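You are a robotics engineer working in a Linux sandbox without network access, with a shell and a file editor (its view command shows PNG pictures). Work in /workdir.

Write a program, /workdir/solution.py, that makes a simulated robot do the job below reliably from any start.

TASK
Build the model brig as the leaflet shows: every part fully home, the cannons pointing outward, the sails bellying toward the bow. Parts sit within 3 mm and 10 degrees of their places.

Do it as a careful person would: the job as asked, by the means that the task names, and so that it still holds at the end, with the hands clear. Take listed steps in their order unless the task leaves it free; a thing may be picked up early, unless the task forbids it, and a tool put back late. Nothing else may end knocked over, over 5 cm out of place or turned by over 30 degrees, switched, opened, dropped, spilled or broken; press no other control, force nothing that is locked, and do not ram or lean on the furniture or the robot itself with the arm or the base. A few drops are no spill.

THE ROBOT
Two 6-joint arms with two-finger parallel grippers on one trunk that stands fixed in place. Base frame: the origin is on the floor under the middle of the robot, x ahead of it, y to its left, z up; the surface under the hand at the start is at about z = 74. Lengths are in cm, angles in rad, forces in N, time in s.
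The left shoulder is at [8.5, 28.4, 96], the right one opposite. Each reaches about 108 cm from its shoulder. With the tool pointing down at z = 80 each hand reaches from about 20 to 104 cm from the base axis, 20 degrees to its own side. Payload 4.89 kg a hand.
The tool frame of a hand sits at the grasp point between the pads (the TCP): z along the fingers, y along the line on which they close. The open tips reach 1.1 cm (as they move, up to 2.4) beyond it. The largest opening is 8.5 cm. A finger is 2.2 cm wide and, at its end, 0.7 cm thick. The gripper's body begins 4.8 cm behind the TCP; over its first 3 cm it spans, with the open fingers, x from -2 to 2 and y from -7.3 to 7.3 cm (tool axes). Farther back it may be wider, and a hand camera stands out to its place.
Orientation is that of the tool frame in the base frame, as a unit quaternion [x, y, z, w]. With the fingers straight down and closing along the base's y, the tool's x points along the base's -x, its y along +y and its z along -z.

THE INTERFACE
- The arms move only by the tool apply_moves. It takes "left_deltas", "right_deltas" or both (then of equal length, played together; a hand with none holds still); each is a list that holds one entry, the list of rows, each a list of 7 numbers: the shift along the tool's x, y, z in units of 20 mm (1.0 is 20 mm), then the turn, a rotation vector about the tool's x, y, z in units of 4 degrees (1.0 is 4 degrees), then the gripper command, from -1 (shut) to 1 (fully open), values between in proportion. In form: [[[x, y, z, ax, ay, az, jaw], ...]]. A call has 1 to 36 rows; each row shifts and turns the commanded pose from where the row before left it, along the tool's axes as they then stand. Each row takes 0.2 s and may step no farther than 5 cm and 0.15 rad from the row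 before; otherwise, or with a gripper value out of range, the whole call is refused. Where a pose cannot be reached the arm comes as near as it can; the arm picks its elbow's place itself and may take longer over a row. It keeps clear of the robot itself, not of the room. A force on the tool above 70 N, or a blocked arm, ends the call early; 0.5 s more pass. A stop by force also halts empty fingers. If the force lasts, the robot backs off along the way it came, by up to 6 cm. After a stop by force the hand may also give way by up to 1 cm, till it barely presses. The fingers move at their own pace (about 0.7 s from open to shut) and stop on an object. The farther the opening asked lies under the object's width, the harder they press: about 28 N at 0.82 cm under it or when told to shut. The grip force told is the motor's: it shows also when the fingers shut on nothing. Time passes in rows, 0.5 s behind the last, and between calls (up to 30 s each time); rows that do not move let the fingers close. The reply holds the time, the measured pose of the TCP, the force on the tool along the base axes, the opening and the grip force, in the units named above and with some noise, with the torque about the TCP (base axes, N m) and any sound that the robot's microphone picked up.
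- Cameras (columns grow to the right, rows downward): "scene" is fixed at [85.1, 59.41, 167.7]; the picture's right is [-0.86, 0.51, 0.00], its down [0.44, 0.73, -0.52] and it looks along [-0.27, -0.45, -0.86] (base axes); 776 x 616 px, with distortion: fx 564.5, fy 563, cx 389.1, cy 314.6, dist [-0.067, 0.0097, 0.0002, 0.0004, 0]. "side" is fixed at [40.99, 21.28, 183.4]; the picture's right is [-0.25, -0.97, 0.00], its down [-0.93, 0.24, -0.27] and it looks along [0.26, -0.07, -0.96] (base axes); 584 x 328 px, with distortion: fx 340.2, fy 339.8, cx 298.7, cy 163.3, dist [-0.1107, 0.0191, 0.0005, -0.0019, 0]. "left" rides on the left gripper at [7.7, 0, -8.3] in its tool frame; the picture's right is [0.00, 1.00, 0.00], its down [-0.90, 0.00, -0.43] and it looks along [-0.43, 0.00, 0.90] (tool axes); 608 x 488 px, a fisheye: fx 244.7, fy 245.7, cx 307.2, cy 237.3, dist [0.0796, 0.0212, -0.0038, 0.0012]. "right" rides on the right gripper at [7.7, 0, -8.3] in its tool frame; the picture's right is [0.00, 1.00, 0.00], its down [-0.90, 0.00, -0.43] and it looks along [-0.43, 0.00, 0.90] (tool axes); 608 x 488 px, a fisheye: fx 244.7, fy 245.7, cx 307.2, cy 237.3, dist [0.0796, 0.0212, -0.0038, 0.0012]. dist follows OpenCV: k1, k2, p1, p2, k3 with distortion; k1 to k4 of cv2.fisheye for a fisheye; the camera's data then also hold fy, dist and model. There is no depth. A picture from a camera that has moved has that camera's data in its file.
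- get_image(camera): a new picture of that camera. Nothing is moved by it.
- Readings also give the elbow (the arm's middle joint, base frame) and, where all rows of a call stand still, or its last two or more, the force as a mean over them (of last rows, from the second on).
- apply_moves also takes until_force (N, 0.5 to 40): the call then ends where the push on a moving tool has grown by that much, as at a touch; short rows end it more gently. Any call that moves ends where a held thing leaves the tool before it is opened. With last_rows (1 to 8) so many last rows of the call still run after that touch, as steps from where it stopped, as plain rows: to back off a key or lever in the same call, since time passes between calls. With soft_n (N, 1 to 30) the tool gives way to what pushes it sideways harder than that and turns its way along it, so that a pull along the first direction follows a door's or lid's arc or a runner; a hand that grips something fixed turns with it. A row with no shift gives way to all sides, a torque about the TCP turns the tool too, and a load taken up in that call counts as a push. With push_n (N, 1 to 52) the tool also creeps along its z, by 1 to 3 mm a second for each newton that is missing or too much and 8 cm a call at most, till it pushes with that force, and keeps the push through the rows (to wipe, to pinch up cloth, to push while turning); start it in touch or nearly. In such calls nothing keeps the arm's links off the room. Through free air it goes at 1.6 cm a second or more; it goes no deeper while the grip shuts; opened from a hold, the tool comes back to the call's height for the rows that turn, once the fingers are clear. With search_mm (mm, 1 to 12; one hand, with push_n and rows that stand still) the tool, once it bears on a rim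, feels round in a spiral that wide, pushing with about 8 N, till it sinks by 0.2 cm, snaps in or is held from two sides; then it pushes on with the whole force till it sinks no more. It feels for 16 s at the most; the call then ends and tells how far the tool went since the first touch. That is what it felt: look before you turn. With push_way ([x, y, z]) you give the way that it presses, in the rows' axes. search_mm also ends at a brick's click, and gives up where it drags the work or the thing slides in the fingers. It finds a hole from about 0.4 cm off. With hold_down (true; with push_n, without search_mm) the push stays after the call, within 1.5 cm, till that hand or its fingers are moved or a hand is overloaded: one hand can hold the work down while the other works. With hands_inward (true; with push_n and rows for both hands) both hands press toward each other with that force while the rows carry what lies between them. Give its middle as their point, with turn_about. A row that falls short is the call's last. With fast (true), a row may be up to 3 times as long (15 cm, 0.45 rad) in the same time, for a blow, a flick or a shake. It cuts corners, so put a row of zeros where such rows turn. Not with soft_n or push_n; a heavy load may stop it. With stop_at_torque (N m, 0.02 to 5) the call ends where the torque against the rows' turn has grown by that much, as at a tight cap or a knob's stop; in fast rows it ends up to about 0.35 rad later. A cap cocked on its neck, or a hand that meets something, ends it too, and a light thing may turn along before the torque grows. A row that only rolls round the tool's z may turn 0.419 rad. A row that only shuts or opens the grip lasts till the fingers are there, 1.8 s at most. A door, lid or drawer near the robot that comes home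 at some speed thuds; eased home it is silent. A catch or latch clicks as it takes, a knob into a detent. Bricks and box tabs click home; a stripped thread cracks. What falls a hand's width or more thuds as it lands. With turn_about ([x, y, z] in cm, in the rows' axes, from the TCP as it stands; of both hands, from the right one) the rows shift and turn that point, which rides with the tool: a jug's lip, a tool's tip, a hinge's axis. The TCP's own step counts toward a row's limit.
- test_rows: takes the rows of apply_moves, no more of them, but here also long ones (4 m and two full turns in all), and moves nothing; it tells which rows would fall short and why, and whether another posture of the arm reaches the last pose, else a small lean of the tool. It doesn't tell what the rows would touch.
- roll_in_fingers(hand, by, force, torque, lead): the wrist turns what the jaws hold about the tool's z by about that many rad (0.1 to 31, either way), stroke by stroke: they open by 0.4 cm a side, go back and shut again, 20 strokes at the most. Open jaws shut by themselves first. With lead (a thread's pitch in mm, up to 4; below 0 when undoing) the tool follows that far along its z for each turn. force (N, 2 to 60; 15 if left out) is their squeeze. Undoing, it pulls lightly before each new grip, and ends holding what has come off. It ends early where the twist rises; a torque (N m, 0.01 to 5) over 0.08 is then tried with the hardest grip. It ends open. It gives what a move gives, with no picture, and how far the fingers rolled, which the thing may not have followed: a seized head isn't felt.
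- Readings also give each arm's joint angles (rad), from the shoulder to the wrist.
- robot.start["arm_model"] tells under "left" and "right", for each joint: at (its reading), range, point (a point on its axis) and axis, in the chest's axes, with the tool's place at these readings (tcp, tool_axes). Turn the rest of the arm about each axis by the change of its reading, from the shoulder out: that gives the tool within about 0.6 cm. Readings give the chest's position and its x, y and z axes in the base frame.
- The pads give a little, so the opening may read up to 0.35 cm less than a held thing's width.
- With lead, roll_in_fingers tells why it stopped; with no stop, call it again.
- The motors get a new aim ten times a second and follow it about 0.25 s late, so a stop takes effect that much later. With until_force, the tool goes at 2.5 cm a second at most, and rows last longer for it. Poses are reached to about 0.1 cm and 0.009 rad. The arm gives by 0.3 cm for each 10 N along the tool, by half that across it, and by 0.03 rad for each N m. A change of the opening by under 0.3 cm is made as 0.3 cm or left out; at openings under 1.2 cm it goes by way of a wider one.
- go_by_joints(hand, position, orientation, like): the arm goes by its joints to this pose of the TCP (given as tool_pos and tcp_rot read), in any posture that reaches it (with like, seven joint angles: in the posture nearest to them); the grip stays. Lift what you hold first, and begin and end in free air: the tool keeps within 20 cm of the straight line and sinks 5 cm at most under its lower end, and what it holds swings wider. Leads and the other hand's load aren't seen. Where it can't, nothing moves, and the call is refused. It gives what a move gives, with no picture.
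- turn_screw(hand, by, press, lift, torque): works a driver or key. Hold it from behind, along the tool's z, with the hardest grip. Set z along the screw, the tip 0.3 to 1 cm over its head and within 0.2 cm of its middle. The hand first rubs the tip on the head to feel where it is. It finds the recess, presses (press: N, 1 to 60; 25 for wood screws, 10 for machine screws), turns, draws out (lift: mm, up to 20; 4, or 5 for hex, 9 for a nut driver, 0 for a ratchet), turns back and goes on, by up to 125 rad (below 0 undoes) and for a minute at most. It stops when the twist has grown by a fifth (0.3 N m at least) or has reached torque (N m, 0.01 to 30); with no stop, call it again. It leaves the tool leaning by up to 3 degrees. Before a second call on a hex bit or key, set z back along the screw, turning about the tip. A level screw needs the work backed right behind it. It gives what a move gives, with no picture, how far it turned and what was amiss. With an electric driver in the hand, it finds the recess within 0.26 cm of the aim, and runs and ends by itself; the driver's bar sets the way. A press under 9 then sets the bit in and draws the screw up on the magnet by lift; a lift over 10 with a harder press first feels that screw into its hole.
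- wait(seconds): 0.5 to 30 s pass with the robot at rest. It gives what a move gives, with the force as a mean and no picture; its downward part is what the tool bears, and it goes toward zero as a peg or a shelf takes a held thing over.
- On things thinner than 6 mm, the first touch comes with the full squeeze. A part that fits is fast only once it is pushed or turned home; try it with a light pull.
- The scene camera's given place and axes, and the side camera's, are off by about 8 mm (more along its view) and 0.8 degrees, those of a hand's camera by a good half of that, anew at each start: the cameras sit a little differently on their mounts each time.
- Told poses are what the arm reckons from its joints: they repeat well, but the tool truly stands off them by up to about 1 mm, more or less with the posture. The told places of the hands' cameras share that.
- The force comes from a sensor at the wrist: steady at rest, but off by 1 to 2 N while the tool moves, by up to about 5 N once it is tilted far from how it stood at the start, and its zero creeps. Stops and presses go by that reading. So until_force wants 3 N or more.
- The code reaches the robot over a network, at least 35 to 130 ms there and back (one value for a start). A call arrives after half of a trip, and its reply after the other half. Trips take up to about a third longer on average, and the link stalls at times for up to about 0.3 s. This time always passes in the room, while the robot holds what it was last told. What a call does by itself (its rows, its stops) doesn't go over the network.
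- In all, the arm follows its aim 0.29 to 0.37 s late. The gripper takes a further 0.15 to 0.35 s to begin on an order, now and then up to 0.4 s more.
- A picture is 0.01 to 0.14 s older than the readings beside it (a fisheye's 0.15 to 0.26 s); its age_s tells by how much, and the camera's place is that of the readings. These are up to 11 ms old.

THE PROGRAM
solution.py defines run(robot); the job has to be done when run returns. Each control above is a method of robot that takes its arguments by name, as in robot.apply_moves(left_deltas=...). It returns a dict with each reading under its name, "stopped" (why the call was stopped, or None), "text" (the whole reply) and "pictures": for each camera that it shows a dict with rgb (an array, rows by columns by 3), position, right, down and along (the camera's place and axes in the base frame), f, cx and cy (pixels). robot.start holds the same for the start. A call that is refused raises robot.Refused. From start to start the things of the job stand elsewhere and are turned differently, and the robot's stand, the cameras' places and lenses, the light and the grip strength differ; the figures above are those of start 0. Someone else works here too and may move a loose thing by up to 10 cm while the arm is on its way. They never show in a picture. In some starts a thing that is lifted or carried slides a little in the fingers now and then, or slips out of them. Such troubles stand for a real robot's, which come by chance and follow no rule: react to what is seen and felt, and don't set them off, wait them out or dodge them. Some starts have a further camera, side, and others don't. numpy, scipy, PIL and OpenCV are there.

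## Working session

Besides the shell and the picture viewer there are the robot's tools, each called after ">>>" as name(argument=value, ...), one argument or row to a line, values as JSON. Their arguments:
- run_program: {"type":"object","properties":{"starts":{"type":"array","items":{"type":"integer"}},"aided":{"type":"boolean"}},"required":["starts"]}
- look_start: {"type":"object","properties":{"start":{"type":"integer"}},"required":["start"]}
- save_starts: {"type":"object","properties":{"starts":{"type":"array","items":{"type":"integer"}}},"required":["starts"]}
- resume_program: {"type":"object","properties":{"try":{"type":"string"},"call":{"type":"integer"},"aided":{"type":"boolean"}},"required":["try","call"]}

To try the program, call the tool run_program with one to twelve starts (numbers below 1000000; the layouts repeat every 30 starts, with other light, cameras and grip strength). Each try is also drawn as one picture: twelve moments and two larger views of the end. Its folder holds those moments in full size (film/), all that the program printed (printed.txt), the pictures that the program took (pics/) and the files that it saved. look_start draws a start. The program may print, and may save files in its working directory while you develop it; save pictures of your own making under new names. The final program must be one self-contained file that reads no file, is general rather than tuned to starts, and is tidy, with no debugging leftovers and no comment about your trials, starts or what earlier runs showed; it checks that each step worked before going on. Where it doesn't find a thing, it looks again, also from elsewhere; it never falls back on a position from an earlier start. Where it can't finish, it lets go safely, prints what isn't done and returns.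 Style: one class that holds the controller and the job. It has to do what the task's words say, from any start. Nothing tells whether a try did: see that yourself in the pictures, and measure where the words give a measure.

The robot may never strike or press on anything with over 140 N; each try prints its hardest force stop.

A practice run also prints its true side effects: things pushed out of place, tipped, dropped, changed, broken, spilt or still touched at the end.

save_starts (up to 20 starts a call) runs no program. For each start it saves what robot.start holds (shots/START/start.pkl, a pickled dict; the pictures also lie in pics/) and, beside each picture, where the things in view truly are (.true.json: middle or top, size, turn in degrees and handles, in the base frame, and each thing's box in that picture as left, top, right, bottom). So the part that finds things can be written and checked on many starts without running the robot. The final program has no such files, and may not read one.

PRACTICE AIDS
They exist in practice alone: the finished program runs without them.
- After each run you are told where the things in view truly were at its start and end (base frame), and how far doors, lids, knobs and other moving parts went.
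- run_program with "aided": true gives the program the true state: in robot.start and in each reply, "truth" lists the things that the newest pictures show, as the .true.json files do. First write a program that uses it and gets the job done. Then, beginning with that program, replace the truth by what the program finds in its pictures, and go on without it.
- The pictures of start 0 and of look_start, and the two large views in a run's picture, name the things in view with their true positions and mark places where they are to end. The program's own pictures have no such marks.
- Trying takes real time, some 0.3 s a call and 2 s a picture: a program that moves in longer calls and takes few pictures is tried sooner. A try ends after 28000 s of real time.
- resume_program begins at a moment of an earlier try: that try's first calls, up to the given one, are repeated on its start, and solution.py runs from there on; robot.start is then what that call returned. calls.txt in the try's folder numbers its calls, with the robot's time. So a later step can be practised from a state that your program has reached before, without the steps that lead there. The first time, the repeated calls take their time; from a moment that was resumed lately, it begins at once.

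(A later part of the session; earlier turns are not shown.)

```bash
cd /workdir && ls && wc -l src/* && cat mk.sh dev_head.py && cat src/a_geom.py src/b_shape.py src/c_kit.py
```

```text
__pycache__
cam.py
col.npy
col1.py
col2.py
col3.py
deckfit.pkl
deckfit.py
deckfit2.py
det.sh
dev_head.py
dev_tail.py
devbase.py
devlib.py
dims.py
ed.py
endview.py
exp_tail.py
h1.txt
h2.txt
lib.py
meas.py
meas2.py
mk.sh
mont.py
o.png
old
pics
rect.py
runs
shots
solution.py
src
start0
sumlog.py
t1.py
t10.py
t11.py
t12.py
t13.py
t14.py
t15.py
t16.py
t17.py
t18.py
t19.py
t2.py
t20.py
t21.py
t22.py
t23.py
t24.py
t25.py
t26.py
t27.py
t28.py
t29.py
t3.py
t30.py
t31.py
t32.py
t33.py
t34.py
t35.py
t4.py
t5.py
t6.py
t7.py
t8.py
t9.py
v
   77 src/a_geom.py
  139 src/b_shape.py
  153 src/c_kit.py
  116 src/d_arm.py
   59 src/e_view.py
  111 src/f_edges.py
   85 src/g_bench.py
  276 src/h_parts.py
   66 src/i_stray.py
  204 src/m_job.py
  182 src/n_survey.py
  134 src/p_plan.py
  249 src/q_do.py
 1851 total
#!/bin/bash
cd /workdir; cat src/a_*.py dev_head.py src/[b-y]_*.py dev_tail.py > solution.py; python3 -m py_compile solution.py
DROP=0.6; WHEN=(0.35,0.85)
"""Builds the model brig of the leaflet with a two-armed robot.

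Every part has a shape model. The hand cameras find the parts by fitting these models to their
pictures, a planner picks the hand and the grip that suit both the part and its seat, and the
part is eased into the seat by touch. Lengths are in cm, poses are 4 x 4 matrices.
"""
import contextlib
import functools
import itertools
from types import SimpleNamespace as Record

import cv2
import numpy as np
from scipy.spatial import ConvexHull, KDTree
from scipy.spatial.transform import Rotation

cv2.setNumThreads(1)
X, Y, Z = np.eye(3)
HANDS = ('left', 'right')


# ---------------------------------------------------------------------------------- poses

def norm(v):
    return np.sqrt((v * v).sum(-1))


def unit(v):
    return v / (norm(v)[..., None] + 1e-12)


def pose(at=(0, 0, 0), turn=(0, 0, 0)):
    """The pose with this place and this rotation vector."""
    out = np.eye(4)
    out[:3, :3] = cv2.Rodrigues(np.array(turn, float))[0]
    out[:3, 3] = at
    return out


def spin(axis, degrees):
    return pose(turn=np.radians(degrees) * axis)


def swing(start, end):
    """The smallest rotation that takes one direction to another."""
    axis = np.cross(start, end)
    angle = np.arctan2(norm(axis), start @ end)
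    return pose(turn=angle * unit(axis if norm(axis) > 1e-9 else np.cross(start, (0.6, 0.8, 0))))


def nudged(place, shift=(0, 0, 0), turn=(0, 0, 0), about=None):
    """A pose turned about a point (its own origin if none is given) and shifted, in outer axes."""
    about = place[:3, 3] if about is None else about
    return pose(about + shift, turn) @ pose(-about) @ place


def inverse(p):
    out = np.eye(4)
    out[:3, :3] = p[:3, :3].T
    out[:3, 3] = -p[:3, 3] @ p[:3, :3]
    return out


def carry(p, points):
    """Points of a frame, seen from the frame in which it has the pose p, or each of a stack of poses."""
    return points @ p[..., :3, :3].swapaxes(-1, -2) + (p[:3, 3] if p.ndim == 2 else p[:, None, :3, 3])


def turn_of(p):
    return Rotation.from_matrix(p[:3, :3]).as_rotvec()


def angle_between(a, b):
    """The angle between two poses, in degrees."""
    return np.degrees(np.arccos(np.clip(((a[:3, :3] * b[:3, :3]).sum() - 1) / 2, -1, 1)))


# --------------------------------------------------------------------------------- shapes

# For each paint: how far its hue scatters, and its colour from deep shade to full light.
PAINTS = {'red': (0.16, (40, 16, 9), (80, 20, 12), (125, 35, 25), (150, 90, 70)),
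          'brass': (0.13, (70, 45, 8), (120, 88, 20), (150, 120, 45), (200, 180, 110)),
          'black': (0.09, (15, 12, 10), (46, 43, 36), (80, 72, 60), (115, 112, 105)),
          'brown': (0.09, (40, 26, 14), (85, 58, 37), (120, 92, 67), (160, 135, 110)),
          'tan': (0.07, (95, 66, 32), (140, 108, 62), (184, 155, 108), (215, 195, 150)),
          'white': (0.05, (95, 92, 78), (150, 152, 140), (192, 185, 175), (230, 228, 222)),
          'blue': (0.08, (30, 52, 95), (55, 93, 158), (75, 105, 160), (115, 135, 175)),
          'cloth': (0.05, (72, 76, 50), (112, 102, 72), (145, 130, 99), (175, 155, 120), (195, 187, 160), (245, 225, 200)),
          'wheel': (0.08, (60, 38, 16), (100, 70, 35), (130, 100, 58), (160, 130, 85)),
          'mat': (0.05, (20, 40, 25), (42, 74, 50), (70, 115, 92), (100, 145, 122)),
          'table': (0.045, (135, 100, 68), (190, 155, 120), (215, 175, 140), (215, 200, 175)),
          'shadow': (0.06, (35, 20, 10), (57, 35, 20))}


def box(sx, sy, z0, z1, x=0.0, y=0.0):
    return np.array(list(itertools.product((x - sx / 2, x + sx / 2), (y - sy / 2, y + sy / 2), (z0, z1))))


def lathe(profile, start=(0, 0, 0), axis=Z, sides=16):
    """Rings (distance along the axis, radius) round an axis."""
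    u = unit(np.cross(axis, Y if abs(axis[1]) < 0.9 else X))
    a = np.arange(sides)[:, None] * 2 * np.pi / sides
    ring = np.cos(a) * u + np.sin(a) * np.cross(axis, u)
    return np.concatenate([np.array(start) + t * axis + r * ring for t, r in profile])


def peg(side, z0, z1, taper):
    """A square peg whose end at z1 is chamfered."""
    tip = side - 1.2 * abs(taper)
    return np.vstack([box(side, side, z0, z1 - taper), box(tip, tip, z1, z1)])


def mirrored(points, axis):
    return np.vstack([points, np.array(points) * (1 - 2 * axis)])


def make_solid(pieces):
    """A rigid body made of convex pieces, each given by its corners."""
    hulls = [ConvexHull(piece) for piece in pieces]
    faces = [np.unique(hull.equations.round(4) + 0.0, axis=0, return_inverse=True) for hull in hulls]
    corners = np.vstack(pieces)
    middle = (corners.min(0) + corners.max(0)) / 2
    return Record(hulls=hulls, face_of=[f[1].ravel() for f in faces], corners=corners, middle=middle,
                  planes=np.vstack([f[0] for f in faces]).astype(np.float32),
                  first=np.cumsum([0] + [len(f[0]) for f in faces[:-1]]), radius=norm(corners - middle).max())


def distance(solid, points):
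    """How far points lie outside a solid (a little too short off its corners)."""
    above = solid.planes[:, :3] @ points.astype(np.float32).T + solid.planes[:, 3:]
    return np.min([piece.max(0) for piece in np.split(above, solid.first[1:])], axis=0)


def hides(solid, points, eye, grown=-0.015):
    """Which points the solid, grown by so much, hides from the eye."""
    out = np.zeros(len(points), bool)
    near = np.flatnonzero(norm(np.cross(unit(points - eye), solid.middle - eye)) < solid.radius + 0.3)
    if len(near):
        offset = solid.planes[:, 3] - np.float32(grown)
        a = points[near].astype(np.float32) @ solid.planes[:, :3].T + offset
        b = solid.planes[:, :3] @ eye.astype(np.float32) + offset
        t = a / (a - b + np.float32(1e-9))
        enters = np.maximum.reduceat(np.where(a > 0, np.where(b > 0, 2, t), 0), solid.first, axis=1)
        leaves = np.minimum.reduceat(np.where((a <= 0) & (b > 0), t, 1), solid.first, axis=1)
        out[near] = (enters < leaves).any(1)
    return out


def edge_points(hull, face_of, planes, spacing):
    """Rows of point, way along the edge, its two faces and whether it is a sharp one."""
    rows = []
    for i, j in zip(*np.nonzero(face_of[:, None] < face_of[hull.neighbors])):
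        f, g = face_of[i], face_of[hull.neighbors[i, j]]
        a, b = hull.points[np.delete(hull.simplices[i], j)]
        count = max(1, round(norm(b - a) / spacing))
        rest = [*unit(b - a), f, g, planes[f, :3] @ planes[g, :3] < 0.8]
        rows += [[*(a + (k + 0.5) / count * (b - a)), *rest] for k in range(count)]
    return np.array(rows)


def skin_points(hull, spacing):
    """Rows of point, normal and the area that it stands for."""
    a, b, c = hull.points[hull.simplices].transpose(1, 0, 2)
    area = norm(np.cross(b - a, c - a)) / 2
    k = np.arange(max(6, round(area.sum() / spacing ** 2)))
    i = np.searchsorted(np.cumsum(area), (k + 0.5) / len(k) * area.sum())
    u, v = np.sqrt((k * 0.7549 + 0.5) % 1)[:, None], ((k * 0.5698 + 0.5) % 1)[:, None]
    at = a[i] + u * (b[i] - a[i] + v * (c[i] - b[i]))
    return np.c_[at, hull.equations[i, :3], np.full(len(k), area.sum() / len(k))]


def make_shape(pieces, spacing):
    """A solid of painted pieces, with points spread over its edges and its skin."""
    shape = make_solid([corners for corners, _ in pieces])
    edges, skin = [], []
    for hull, face_of, first, (_, paint) in zip(shape.hulls, shape.face_of, shape.first, pieces):
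        rows = edge_points(hull, face_of + first, shape.planes, min(spacing, 0.5) / 2)
        edges.append(np.c_[rows, np.full(len(rows), paint != 'cloth')])
        rows = skin_points(hull, spacing)
        skin.append(np.c_[rows, np.full(len(rows), list(PAINTS).index(paint))])
    edges, skin = np.vstack(edges), np.vstack(skin)
    edges = edges[distance(shape, edges[:, :3]) > -0.02]
    skin = skin[distance(shape, skin[:, :3] + 0.01 * skin[:, 3:6]) > 0]
    cloud = np.vstack([edges[edges[:, 8] > 0, :3], skin[:, :3], shape.corners])
    shape.cloud = cloud[np.unique(np.round(cloud / spacing), axis=0, return_index=True)[1]]
    edges = edges[edges[:, 9] > 0]
    shape.edge_at, shape.edge_way = edges[:, :3], edges[:, 3:6]
    shape.edge_faces, shape.edge_sharp = edges[:, 6:8].astype(int), edges[:, 8] > 0
    shape.skin_at, shape.skin_way = skin[:, :3], skin[:, 3:6]
    shape.skin_area, shape.skin_paint = skin[:, 6], skin[:, 7].astype(int)
    shape.pieces, shape.shown = pieces, None
    return shape


def outline(shape, eye):
    """The edge points that show from the eye, and the ways along them."""
    front = (shape.planes[:, :3] @ eye + shape.planes[:, 3] > 0)[shape.edge_faces]
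    i = np.flatnonzero((front[:, 0] != front[:, 1]) | (front[:, 0] & shape.edge_sharp))
    i = i[~hides(shape, shape.edge_at[i], eye)]
    return shape.edge_at[i], shape.edge_way[i]


ROUND = np.array([[np.sqrt(1 - z * z) * np.cos(2.4 * k), np.sqrt(1 - z * z) * np.sin(2.4 * k), z]
                  for k, z in enumerate(np.linspace(-0.993, 0.993, 140))], np.float32)


def shown_areas(shape, ways, pick):
    """How much of the picked skin points' areas shows to eyes far out along these ways."""
    if shape.shown is None:
        shape.shown = np.float32(np.maximum(ROUND @ shape.skin_way.T, 0) * shape.skin_area)
        for way, areas in zip(ROUND, shape.shown):
            i = np.flatnonzero(areas)
            areas[i] *= ~hides(shape, shape.skin_at[i], shape.middle + 40 * way)
    return shape.shown[:, pick][(ways @ ROUND.T).argmax(-1)]


# -------------------------------------------------------------------------------- the kit

TABLE_TOP, MAT_TOP, DECK_TOP = 74.0, 74.8, 82.1
MAT_HALF, TABLE_LIP = np.array([17.0, 44.0]), 2.2

# The deck's pockets in the hull's frame (x to the bow): middle and size.
POCKETS = {'helm': [(-16.80, 0, 1.86, 2.06)], 'deck house': [(-11.70, 0, 4.65, 4.06)],
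           'boat': [(1.33, 0, 3.64, 1.85)], 'mast': [(10.09, 0, 0.98, 0.98), (-6.72, 0, 0.98, 0.98)],
           'cannon': [(x, y, 1.64, 2.44) for x in (5.58, -2.91) for y in (2.9, -2.9)]}
GUNWALE = np.array([(-18.9, 3.3), (-14.6, 4.25), (-9.7, 4.85), (-4.9, 5.2), (0, 5.28), (4.9, 5.2),
                    (9.7, 4.72), (14.6, 3.5), (17.5, 1.95), (19.8, 0.3)])


def hull_pieces():
    def ring(z, length=1.0, beam=1.0):
        return mirrored(np.c_[GUNWALE * (length, beam), np.full(len(GUNWALE), z)], Y)
    pieces = [(np.vstack([ring(0, 0.99, 0.97), ring(-0.1)]), 'tan'),
              (np.vstack([ring(-0.1, 1.005, 1.03), ring(-2.5, 0.98, 1.03), ring(-6, 0.8, 0.6)]), 'black'),
              (box(30.2, 9.2, -7.3, -6.1), 'black'), (box(2.4, 0.5, -5.5, -1.5, -19.2), 'black'),
              (lathe([(0, 0.85), (1.4, 0.8)], (14.4, 0, 0), sides=8), 'brown'),
              (lathe([(0, 0.36), (10.2, 0.25)], (16.3, 0, 0.8), unit(np.array([4, 0, 1])), 6), 'brown')]
    outer, inner = ring(0), ring(0, 0.975, 0.92)
    order = [*range(len(GUNWALE)), *range(2 * len(GUNWALE) - 1, len(GUNWALE) - 1, -1)]
    for pair in zip(order, np.roll(order, 1)):
        foot = np.vstack([outer[list(pair)], inner[list(pair)]])
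        pieces.append((np.vstack([foot, foot + 0.7 * Z]), 'brown'))
    return pieces + [(box(sx, sy, -0.05, 0.004, x, y), 'brown') for row in POCKETS.values() for x, y, sx, sy in row]


def leaflet_pieces():
    return [(mirrored([(0, 21.2, 0), (14.8, 21.2, 26), (22, 21.2, 0)], Y), 'white')]


def cannon_pieces():
    barrel = lathe([(-1.35, 0.05), (-1.23, 0.3), (-0.94, 0.42), (2.6, 0.29)], (0, 0, 1.98), Y, 12)
    wheels = [(lathe([(-0.84, 0.4), (0.84, 0.4)], (0, y, 0.9), X, 10), 'black') for y in (-0.7, 0.7)]
    return [(box(1.6, 2.4, 0, 1.6), 'red'), (barrel, 'brass')] + wheels


def boat_pieces():
    def oval(profile, length, beam):
        return lathe(profile, sides=24) * (length, beam, 1)
    return [(box(3.6, 1.8, 0, 1.15), 'brown'), (oval([(1.15, 0.55), (1.6, 0.98), (2.37, 1)], 2.96, 1.11), 'white'),
            (oval([(2.27, 1), (2.38, 1)], 2.68, 0.9), 'black')] + \
           [(box(0.5, 1.7, 2.3, 2.42, x), 'tan') for x in (-1.3, 0, 1.3)]


def house_pieces():
    roof = np.vstack([box(5.0, 4.2, 3.0, 3.24), box(4.72, 3.92, 3.4, 3.4)])
    return [(box(4.6, 4.0, 0, 3.0), 'white'), (roof, 'blue'), (box(1.78, 1.38, 3.4, 3.75), 'brown'),
            (box(4.64, 1.0, 0.78, 2.6), 'brown')] + \
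           [(box(0.71, 4.04, 1.7, 2.48, x), 'black') for x in (-1.29, 0, 1.29)]


def helm_pieces():
    wheel = [(lathe([(-x, r), (x, r)], (0, 0, 2.6), X, sides), 'wheel') for x, r, sides in ((0.13, 1.22, 16), (0.55, 0.13, 8))]
    return [(box(1.8, 2.0, 0, 1.0), 'brown')] + wheel + [(box(0.39, 1.05, 1.0, 3.07, x), 'brown') for x in (-0.705, 0.705)]


def mast_pieces():
    bands = [(lathe([(z - 0.09, 0.62), (z + 0.09, 0.62)], sides=12), 'black') for z in (3.9, 5.9, 7.7)]
    return [(peg(0.92, 2.2, 0, -0.2), 'black'), (lathe([(2.2, 0.93), (2.5, 0.93)]), 'black'),
            (lathe([(2.5, 0.61), (8.8, 0.58)], sides=12), 'tan'), (box(1.65, 1.65, 8.8, 9.05), 'white'),
            (peg(0.8, 9.05, 12.2, 0.2), 'white')] + bands


def topmast_pieces():
    return [(lathe([(0, 1.7), (0.4, 1.7)], sides=24), 'black'), (box(1.6, 1.6, 0.4, 1.6), 'white'),
            (box(1.57, 1.57, 1.6, 2.0), 'black'), (lathe([(2.0, 0.46), (6.27, 0.45)], sides=12), 'tan'),
            (box(1.35, 1.35, 6.27, 6.5), 'white'), (peg(0.6, 6.5, 9.5, 0.3), 'white')]


def sail_pieces(collar, span, drop):
    ahead = collar / 2 + 0.25
    yard = lathe([(-span, 0.2), (0, 0.31), (span, 0.2)], (ahead, 0, 0.88), Y, 10)
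    seams = [np.array([(0.1 * belly, y, 0.65), (0.6 + 0.85 * belly, y, -0.3 * drop),
                       (0.55 + 0.8 * belly, y, 0.8 * belly - drop)]) + ahead * X
             for y, belly in zip(np.linspace(-0.93, 0.93, 5) * span, (0, 0.75, 1, 0.75, 0))]
    cloths = [(np.vstack(seams[i:i + 2]), 'cloth') for i in range(4)]
    return [(box(collar, collar, 0, 1.66), 'brown'), (yard, 'brown')] + cloths


def pennant_pieces():
    flag = np.vstack([box(0, 0.12, 2.66, 3.86, 0.15), box(0, 0.12, 3.18, 3.22, 3.27)])
    return [(box(1.4, 1.4, 0, 1.78), 'brown'), (lathe([(1.78, 0.14), (4.0, 0.14)], sides=8), 'tan'), (flag, 'red')]


def make_kind(name, pieces, symmetry, depth, faces, stand=None, eye_side=(0, 0, 0)):
    """A kind of part.

    symmetry: in how many ways it fits its seat; depth: how far it slides in; faces: where to grip
    it (closing axis, width, middle, half breadth, half height, reluctance); stand: the pieces of what
    it is kept on and how high it sits there; eye_side: from where its seat shows past it.
    """
    return Record(name=name, shape=make_shape(pieces, 0.3), depth=depth, faces=faces, eye_side=np.array(eye_side),
                  variants=[spin(Z, 360 / symmetry * i) for i in range(symmetry)], grips=None, rests=None, failed=[],
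                  stand=stand and Record(shape=make_shape(stand[0], 0.4), place=pose(-stand[1] * Z)))


def make_kinds():
    def square(width, z, half_height, reluctance):
        return [(axis, width, (0, 0, z), width / 2, half_height, reluctance) for axis in (X, Y)]

    def pole(width, z, half_height):
        return [(unit(axis), width, (0, 0, z), 0.2, half_height, 1.5) for axis in (X, Y, X + Y, X - Y)]

    def sail(name, collar, span, drop):
        post = [(lathe([(0, 0.6), (5.22, 0.6)], sides=10), 'tan')]
        return make_kind(name, sail_pieces(collar, span, drop), 1, 3.1,
                         [(Y, collar, (0, 0, 0.83), collar / 2, 0.83, 0),
                          (Z, 1.66, (0, 0, 0.83), collar / 2, collar / 2, 2.7)], (post, 5.22), -X)

    kinds = [make_kind('cannon', cannon_pieces(), 1, 0.5,
                       [(X, 1.6, (0, 0, 0.8), 1.2, 0.8, 0), (Y, 4.1, (0, 0.7, 1.98), 0.25, 0.25, 2.7),
                        (Z, 2.37, (0, 0, 1.19), 0.9, 0.3, 2.7)]),
             make_kind('boat', boat_pieces(), 2, 0.5,
                       [(Y, 2.2, (0, 0, 1.9), 0.9, 0.45, 0), (X, 5.9, (0, 0, 1.95), 0.25, 0.4, 2.7),
                        (Z, 2.4, (0, 0, 1.2), 0.8, 1.5, 2.7)]),
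             make_kind('deck house', house_pieces(), 2, 0.5,
                       [(Y, 4.2, (0, 0, 2.6), 1.5, 0.65, 0), (X, 5.0, (0, 0, 2.6), 1.5, 0.65, 0.4),
                        (Z, 3.65, (0, 0, 1.85), 0.7, 0.9, 2.7)]),
             make_kind('helm', helm_pieces(), 2, 0.5,
                       [(X, 1.8, (0, 0, 2.0), 0.52, 1.05, 0), (Y, 2.9, (0, 0, 2.65), 0.2, 0.3, 2.7),
                        (Z, 4.0, (0, 0, 2.0), 0.3, 0.3, 2.7)]),
             make_kind('mast', mast_pieces(), 4, 2.1, square(0.8, 10.5, 1.45, 0) + pole(1.2, 6.0, 1.5),
                       ([(box(3, 3, 0, 2.2), 'tan')], 0)),
             sail('wide sail', 1.64, 7.1, 3.9),
             make_kind('topmast', topmast_pieces(), 4, 1.4,
                       square(0.6, 7.85, 1.35, 0) + square(1.6, 1.2, 0.8, 1) + pole(0.92, 4.1, 1.2)),
             sail('narrow sail', 1.44, 5.3, 3.5),
             make_kind('pennant', pennant_pieces(), 1, 1.35, square(1.4, 0.9, 0.88, 0))]
    return {kind.name: kind for kind in kinds}


def make_seats(kinds):
    """The leaflet's steps, each a list of seats: for which kind, where on the hull, and on top of which seats."""
    def on_deck(name):
        return [Record(kind=kinds[name], under=[], part=None,
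                       offset=pose((x, y, -kinds[name].depth)) @ spin(Z, 180 * (y < 0)))
                for x, y, _, _ in POCKETS[name]]

    def above(name, height, *steps):
        return [Record(kind=kinds[name], under=under, part=None, offset=nudged(under[0].offset, height * Z))
                for under in zip(*steps)]

    masts = on_deck('mast')
    wide_sails = above('wide sail', 9.08, masts)
    topmasts = above('topmast', 10.82, masts, wide_sails)
    narrow_sails = above('narrow sail', 6.5, topmasts)
    return [on_deck('cannon'), on_deck('boat'), on_deck('deck house'), on_deck('helm'), masts, wide_sails, topmasts,
            narrow_sails, above('pennant', 8.16, topmasts, narrow_sails)]
```

```bash
cd /workdir && cat src/d_arm.py src/e_view.py src/f_edges.py
```

```text
# ------------------------------------------------------------------------------- the arms

CAMERA = np.array([7.7, 0, -8.3])
DOWN = np.diag([-1.0, 1, -1, 1])
FULL_OPENING = 8.5
GOOD_GRIP, POOR_GRIP = 2.6, 7.0
PUSH = 5.0


def tip_of(opening):
    """How far the fingertips reach beyond the TCP."""
    return np.sqrt(5.75 ** 2 - (opening / 2 - 0.57) ** 2) - 3.3


def hand_solid(opening):
    """Fingers, gripper, camera and wrist in the tool's frame."""
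    return _hand_solid(round(float(np.clip(opening, 0, FULL_OPENING)), 1))


@functools.lru_cache(maxsize=None)
def _hand_solid(opening):
    y, z = opening / 2, tip_of(opening)
    pad = [(1.1, y, z), (1.1, y + 0.75, z), (1.1, y, z - 3.75), (1.1, y + 0.75, z - 3.75)]
    back = [(0.8, y + 0.75, z - 0.6), (0.8, y + 1.3, z - 2.2), (0.8, y + 1.4, z - 4), (0.8, y + 0.6, z - 4)]
    links = [(1.95, y + 0.5, z - 4.2), (1.95, y + 1.6, z - 3.7), (1.95, y + 3.2, z - 4.6), (1.95, y + 3.2, z - 5.7),
             (1.95, 0.6, -8), (1.95, 6.2 + y / 4, -7.5), (1.95, 5.5, -10.5)]
    fingers = [mirrored(piece, X) * (1, side, 1) for piece in (pad, back, links) for side in (1, -1)]
    body = np.vstack([box(4, 4, -4.8, -4.8), lathe([(-7.5, 3.9), (-14, 4.1)], sides=8)])
    camera = np.vstack([box(4.2, 4.4, -11.5, -9.0, 8.4), box(2, 4.4, -7.9, -7.9, 9.0), box(2, 4, -13.5, -11, 3.5)])
    solid = make_solid(fingers + [body, lathe([(-14, 4.4), (-30, 4.8)], sides=8), camera])
    solid.screen = make_solid(fingers + [body])
    return solid


def arm_posture(hand, tool):
    """The elbow, the wrist's two joints, the hand's roll and the reach to spare.

    None if the pose is out of reach or brings the wrist too near the trunk.
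    """
    side = 1 if hand == 'right' else -1
    base, along = np.array([6.0, -42.0 * side, 96.0]), tool[:3, 2]
    wrist = tool[:3, 3] - 24.2 * along
    x, y, _ = wrist - base
    if np.hypot(x, y) < 25:
        return None
    azimuth = np.arctan2(y, x) - side * np.arcsin(13.4 / np.hypot(x, y))
    outward, left = np.array([np.cos(azimuth), np.sin(azimuth), 0]), np.array([-np.sin(azimuth), np.cos(azimuth), 0])
    link = np.cross(along, left)
    if norm(link) < 0.4:
        return None
    link = unit(link)
    bend = wrist - 10 * link - 13.4 * side * left
    span = norm(bend - base)
    roll = np.arctan2(tool[:3, 1] @ link, -tool[:3, 0] @ link)
    if not 25 < span < 81.2 or abs(roll) > 2.98 or link @ outward < -0.3:
        return None
    if any(x < 22 and z < 89.5 for x, _, z in (bend, wrist - 10 * link, wrist)):
        return None
    rise = np.arctan2(bend[2] - base[2], (bend - base) @ outward)
    rise += np.arccos((span ** 2 + 42.5 ** 2 - 39.2 ** 2) / (2 * 42.5 * span))
    elbow = base + 42.5 * (np.cos(rise) * outward + np.sin(rise) * Z)
    return Record(joints=np.array([elbow, bend, wrist - 10 * link, wrist]), roll=roll, spare=81.7 - span)


def grips_of(kind):
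    """The ways to hold a part: the tool's pose in its frame, the width and how poor the hold is."""
    if kind.grips is None:
        tools, widths, costs = [], [], []
        for axis, width, middle, breadth, height, reluctance in kind.faces:
            a, b = np.meshgrid(*[np.linspace(-0.9, 0.9, 9)] * 2)
            up = X if axis[2] else Z
            patch = a.reshape(-1, 1) * breadth * np.cross(axis, up) + b.reshape(-1, 1) * height * up
            ample = min(4 * breadth * height, 2.2 * min(2 * breadth, 2.2))
            for tilt, sense in itertools.product(range(0, 360, 15), (1, -1)):
                frame = pose(middle)
                frame[:3, :3] = spin(axis, tilt)[:3, :3] @ np.c_[np.cross(up, sense * axis), sense * axis, -up]
                x, _, z = (patch @ frame[:3, :3]).T
                for aside, reach in itertools.product((0, 0.25, -0.25, 0.5, -0.5, 0.9, -0.9),
                                                      (-0.4, -0.15, 0.1, 0.35, 0.6, 0.9, 1.2)):
                    area = np.mean((abs(x - aside) < 1.1) & (z < reach)) * 4 * breadth * height
                    if area > min(0.8, 0.7 * ample) and reach < z.max() + 0.45:
                        tools.append(frame @ pose((aside, 0, reach - tip_of(width))))
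                        widths.append(width)
                        costs.append(reluctance + 1.2 * (1 - min(area / ample, 1)) + 0.4 * abs(aside) - 0.02 * reach)
        tips = [box(2.2, width + 1.5, tip_of(width), tip_of(width))[::2] for width in widths]
        kind.grips = Record(tools=np.array(tools), widths=np.array(widths), costs=np.array(costs), tips=np.array(tips),
                            fits={})
    return kind.grips


def grip_fits(kind, i):
    """Whether the fingers get to this grip without touching the rest of the part."""
    grips = kind.grips
    if i not in grips.fits:
        cloud = carry(inverse(grips.tools[i]), kind.shape.cloud)
        solid = hand_solid(grips.widths[i] + 0.6)
        grips.fits[i] = all(distance(solid, cloud + back * Z).min() > 0.1 for back in (0, 1.5))
    return grips.fits[i]


def between(start, end, stride, winding=0):
    """Poses from start to end, at most a row apart; the hand rolls `winding` more full turns."""
    tilt = swing(start[:3, 2], end[:3, 2])
    rest = inverse(tilt @ start) @ end
    roll, tilt = np.arctan2(rest[1, 0], rest[0, 0]) + 2 * np.pi * winding, turn_of(tilt)
    shift = end[:3, 3] - start[:3, 3]
    count = int(max(norm(shift) / stride, np.hypot(roll, norm(tilt)) / 0.14)) + 1
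    return [nudged(start, t * shift, t * tilt) @ pose(turn=t * roll * Z) for t in np.arange(1, count + 1) / count]


def aiming(target, away, yaw, tilt):
    """The tool's pose that has its camera look at a target from so far, leaning by `tilt` degrees."""
    tool = spin(Z, yaw) @ DOWN @ spin(Y, -tilt)
    return pose(target - carry(tool, CAMERA + away * Z)) @ tool


# ------------------------------------------------------------------------------- pictures

def tones(rgb):
    """Brightness, redness and yellowness."""
    red, green, blue = np.moveaxis(np.log(rgb + np.float32(12)), -1, 0)
    return np.stack([(red + green + blue) / 3, red - green, green - blue], -1)


def balance(rgb):
    """The gains that give the mat its usual colour in this picture."""
    pixels = rgb[::4, ::4].reshape(-1, 3)
    _, redness, yellowness = tones(pixels).T
    green = pixels[(redness < -0.27) & (abs(yellowness - 0.24) < 0.16)]
    return np.float32(PAINTS['mat'][3] / np.percentile(green, 55, axis=0) if len(green) > 300 else (1, 1, 1))


def make_view(picture, mount, screens=()):
    """One picture of a hand's fisheye camera, with the solids known to stand before it."""
    told = pose(picture['position'])
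    told[:3, :3] = Rotation.from_matrix(np.c_[picture['right'], picture['down'], picture['along']]).as_matrix()
    return Record(rgb=picture['rgb'], told=told, pose=told @ mount, screens=list(screens), lens=picture['dist'],
                  focal=np.array([picture['f'], picture['fy']]), centre=np.array([picture['cx'], picture['cy']]),
                  smooth=cv2.GaussianBlur(picture['rgb'], (0, 0), 0.6), gains=balance(picture['rgb']))


def project(view, points):
    q = (points - view.pose[:3, 3]) @ view.pose[:3, :3]
    r = np.sqrt(q[..., 0] ** 2 + q[..., 1] ** 2) + 1e-9
    t = np.arctan2(r, q[..., 2])
    k, s = view.lens, np.minimum(t * t, 3)
    bent = t * (1 + s * (k[0] + s * (k[1] + s * (k[2] + s * k[3]))))
    return q[..., :2] * (bent / r)[..., None] * view.focal + view.centre


def in_frame(view, pixels):
    height, width = view.rgb.shape[:2]
    return ((norm(pixels - view.centre) < 1.2 * view.focal[0]) & (pixels > 4).all(-1)
            & (pixels[..., 0] < width - 5) & (pixels[..., 1] < height - 5))


def sees(view, points, others=()):
    """Which points lie in the picture, hidden neither by the hand nor by these other solids."""
    seen = in_frame(view, project(view, points))
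    for solid, place in itertools.chain(view.screens, others):
        back, i = inverse(place), np.flatnonzero(seen)
        seen[i] = ~hides(solid, carry(back, points[i]), carry(back, view.pose[:3, 3]), 0.03)
    return seen


def sample(image, pixels):
    pixels = pixels.astype(np.float32)
    return cv2.remap(image, pixels[..., 0], pixels[..., 1], cv2.INTER_LINEAR, None, cv2.BORDER_REPLICATE)


def colours_at(view, grid):
    """The balanced colours that show at a grid's points; what is overexposed stays white."""
    return np.minimum(sample(view.smooth, project(view, grid)) * view.gains, 255 * view.gains.min())


# ------------------------------------------------------------------------ fitting by edges

def measure_edges(view, points, ways, reach, rising=False):
    """Looks up to `reach` pixels across each edge point for the edge in the picture.

    Gives how the point's picture moves across the edge as the point moves, how many pixels
    off the edge was found, and how clear it is. `rising` edges go from dark to light.
    """
    at = project(view, points)
    along = unit(project(view, points + 0.01 * ways) - at)
    across = along[:, ::-1] * (-1, 1)
    offsets = np.arange(-reach - 1, reach + 1.1, 0.5)
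    line = at[:, None] + offsets[:, None] * across[:, None]
    colours = sum(sample(view.smooth, line + k * along[:, None]) / 3 for k in (-1.2, 0, 1.2))
    change = colours[:, 2:] - colours[:, :-2]
    slope = np.maximum(change.sum(-1), 0) / 1.7 if rising else norm(change)
    before, peak, after, offsets = slope[:, :-2], slope[:, 1:-1], slope[:, 2:], offsets[2:-2]
    merit = (peak >= before) * (peak > after) * peak / (peak + (80 if rising else 25))
    pick = np.arange(len(at)), (merit * np.exp(-(offsets / reach) ** 2 / (3 if rising else 1))).argmax(1)
    before, peak, after = before[pick], peak[pick], after[pick]
    miss = offsets[pick[1]] + np.clip(0.25 * (before - after) / (before - 2 * peak + after - 1e-6), -0.3, 0.3)
    faint = 14 * np.sqrt(colours.mean((1, 2)) / 100 + 0.3)
    gain = np.stack([((project(view, points + 0.01 * axis) - at) * across).sum(1) * 100 for axis in (X, Y, Z)], 1)
    return gain, miss, (merit[pick] > 0) * peak ** 2 / (peak ** 2 + faint ** 2)


def solve_robustly(slopes, misses, weights, stiffness, offset, scale):
    """The step that best removes the misses, heedless of strays, while a spring holds offset + step."""
    step = np.zeros(slopes.shape[1])
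    for _ in range(6):
        w = weights / (1 + ((misses - slopes @ step) / scale) ** 2)
        step = np.linalg.solve(slopes.T @ (slopes * w[:, None]) + stiffness,
                               slopes.T @ (w * misses) - stiffness @ offset)
    return step


def springs(shifts, degrees, axes=np.eye(4)):
    """The stiffness of a pose that is known to about so many cm and degrees along these axes."""
    both = np.kron(np.eye(2), axes[:3, :3])
    return both @ np.diag(np.r_[shifts, np.radians(degrees)] ** -2.0) @ both.T


def fit_edges(shape, place, views, stiffness, others=(), about=None, reaches=(4, 3, 2, 1.5, 1.5)):
    """Moves a shape till its edges lie on those in the pictures. Gives its pose and the share that do."""
    about = carry(place, shape.middle) if about is None else about
    moved, share = np.zeros(6), 0.0
    for reach in reaches:
        now, rows = nudged(place, moved[:3], moved[3:], about), []
        for view in views:
            at, way = outline(shape, carry(inverse(now), view.pose[:3, 3]))
            at, way = carry(now, at), way @ now[:3, :3].T
            seen = sees(view, at, others)
            if seen.any():
                gain, miss, clear = measure_edges(view, at[seen], way[seen], reach)
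                rows.append(np.c_[gain, np.cross(at[seen] - about - moved[:3], gain), miss, clear])
        if not rows:
            return place, 0.0
        slopes, misses, clear = np.split(np.vstack(rows), [6, 7], axis=1)
        step = solve_robustly(slopes, misses[:, 0], clear[:, 0], stiffness, moved, 0.3 * reach)
        share = (clear[:, 0] * (abs(misses[:, 0] - slopes @ step) < 0.8)).sum() / (len(clear) + 10)
        moved += step
    return nudged(place, moved[:3], moved[3:], about), share


def pocket_rims():
    """Points on the rims of the deck's pockets, and the ways along them (the pocket on the left)."""
    at, ways = [], []
    for x, y, sx, sy in itertools.chain(*POCKETS.values()):
        corners = np.array([(-1, -1, 0), (1, -1, 0), (1, 1, 0), (-1, 1, 0)]) * (sx / 2, sy / 2, 0) + (x, y, 0)
        for a, b in zip(corners, np.roll(corners, -1, 0)):
            steps = np.linspace(0.2, norm(b - a) - 0.2, round(norm(b - a) / 0.2))
            at += [a + t * unit(b - a) for t in steps]
            ways += [unit(b - a)] * len(steps)
    return np.array(at), np.array(ways)


RIMS = pocket_rims()


def measure_rims(view, hull, reach, others=()):
    """measure_edges for the pockets' rims. A wide look takes only the rims that hide their walls."""
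    at, ways, eye = carry(hull, RIMS[0]), RIMS[1] @ hull[:3, :3].T, view.pose[:3, 3]
    use = sees(view, at, others) & (norm(at - eye) < (40 if reach > 2 else 27))
    if reach > 3:
        use &= (np.cross(ways, Z) * (eye - at)).sum(1) > -1
    if not use.any():
        return np.zeros((0, 3)), np.zeros((0, 3)), np.zeros(0), np.zeros(0)
    return at[use], *measure_edges(view, at[use], ways[use], reach, rising=True)


def calibrate(views, hull):
    """Fits the hull's pose and how one hand's camera truly sits. Gives both and the share of rims met."""
    stiffness = np.diag(np.r_[0.5, 0.5, 0.5, 0.01, 0.01, 0.01, 3, 3, 0.02, 0.1, [0.015] * 3 * len(views)] ** -2.0)
    found = np.zeros(len(stiffness))
    for reach in (12, 12, 8, 8, 5, 3, 2, 2, 1.5, 1.5):
        rows = []
        for i, view in enumerate(views):
            view.pose = view.told @ pose(found[:3], found[3:6])
            place = nudged(hull, found[6:9] + found[10 + 3 * i:13 + 3 * i], found[9] * Z)
            at, gain, miss, clear = measure_rims(view, place, reach)
            own, axes = np.zeros((len(at), 3 * len(views))), view.pose[:3, :3]
            own[:, 3 * i:3 * i + 3] = gain
            rows.append(np.c_[-gain @ axes, np.cross(gain, at - view.pose[:3, 3]) @ axes, gain,
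                              np.cross(at - place[:3, 3], gain)[:, 2], own, miss, clear])
        rows = np.vstack(rows)
        step = solve_robustly(rows[:, :-2], rows[:, -2], rows[:, -1], stiffness, found, 0.3 * reach)
        found += step
    met = (abs(rows[:, -2] - rows[:, :-2] @ step) < 0.8) & (rows[:, -1] > 0.3)
    return nudged(hull, found[6:9], found[9] * Z), pose(found[:3], found[3:6]), met.sum() / (len(met) + 100)
```

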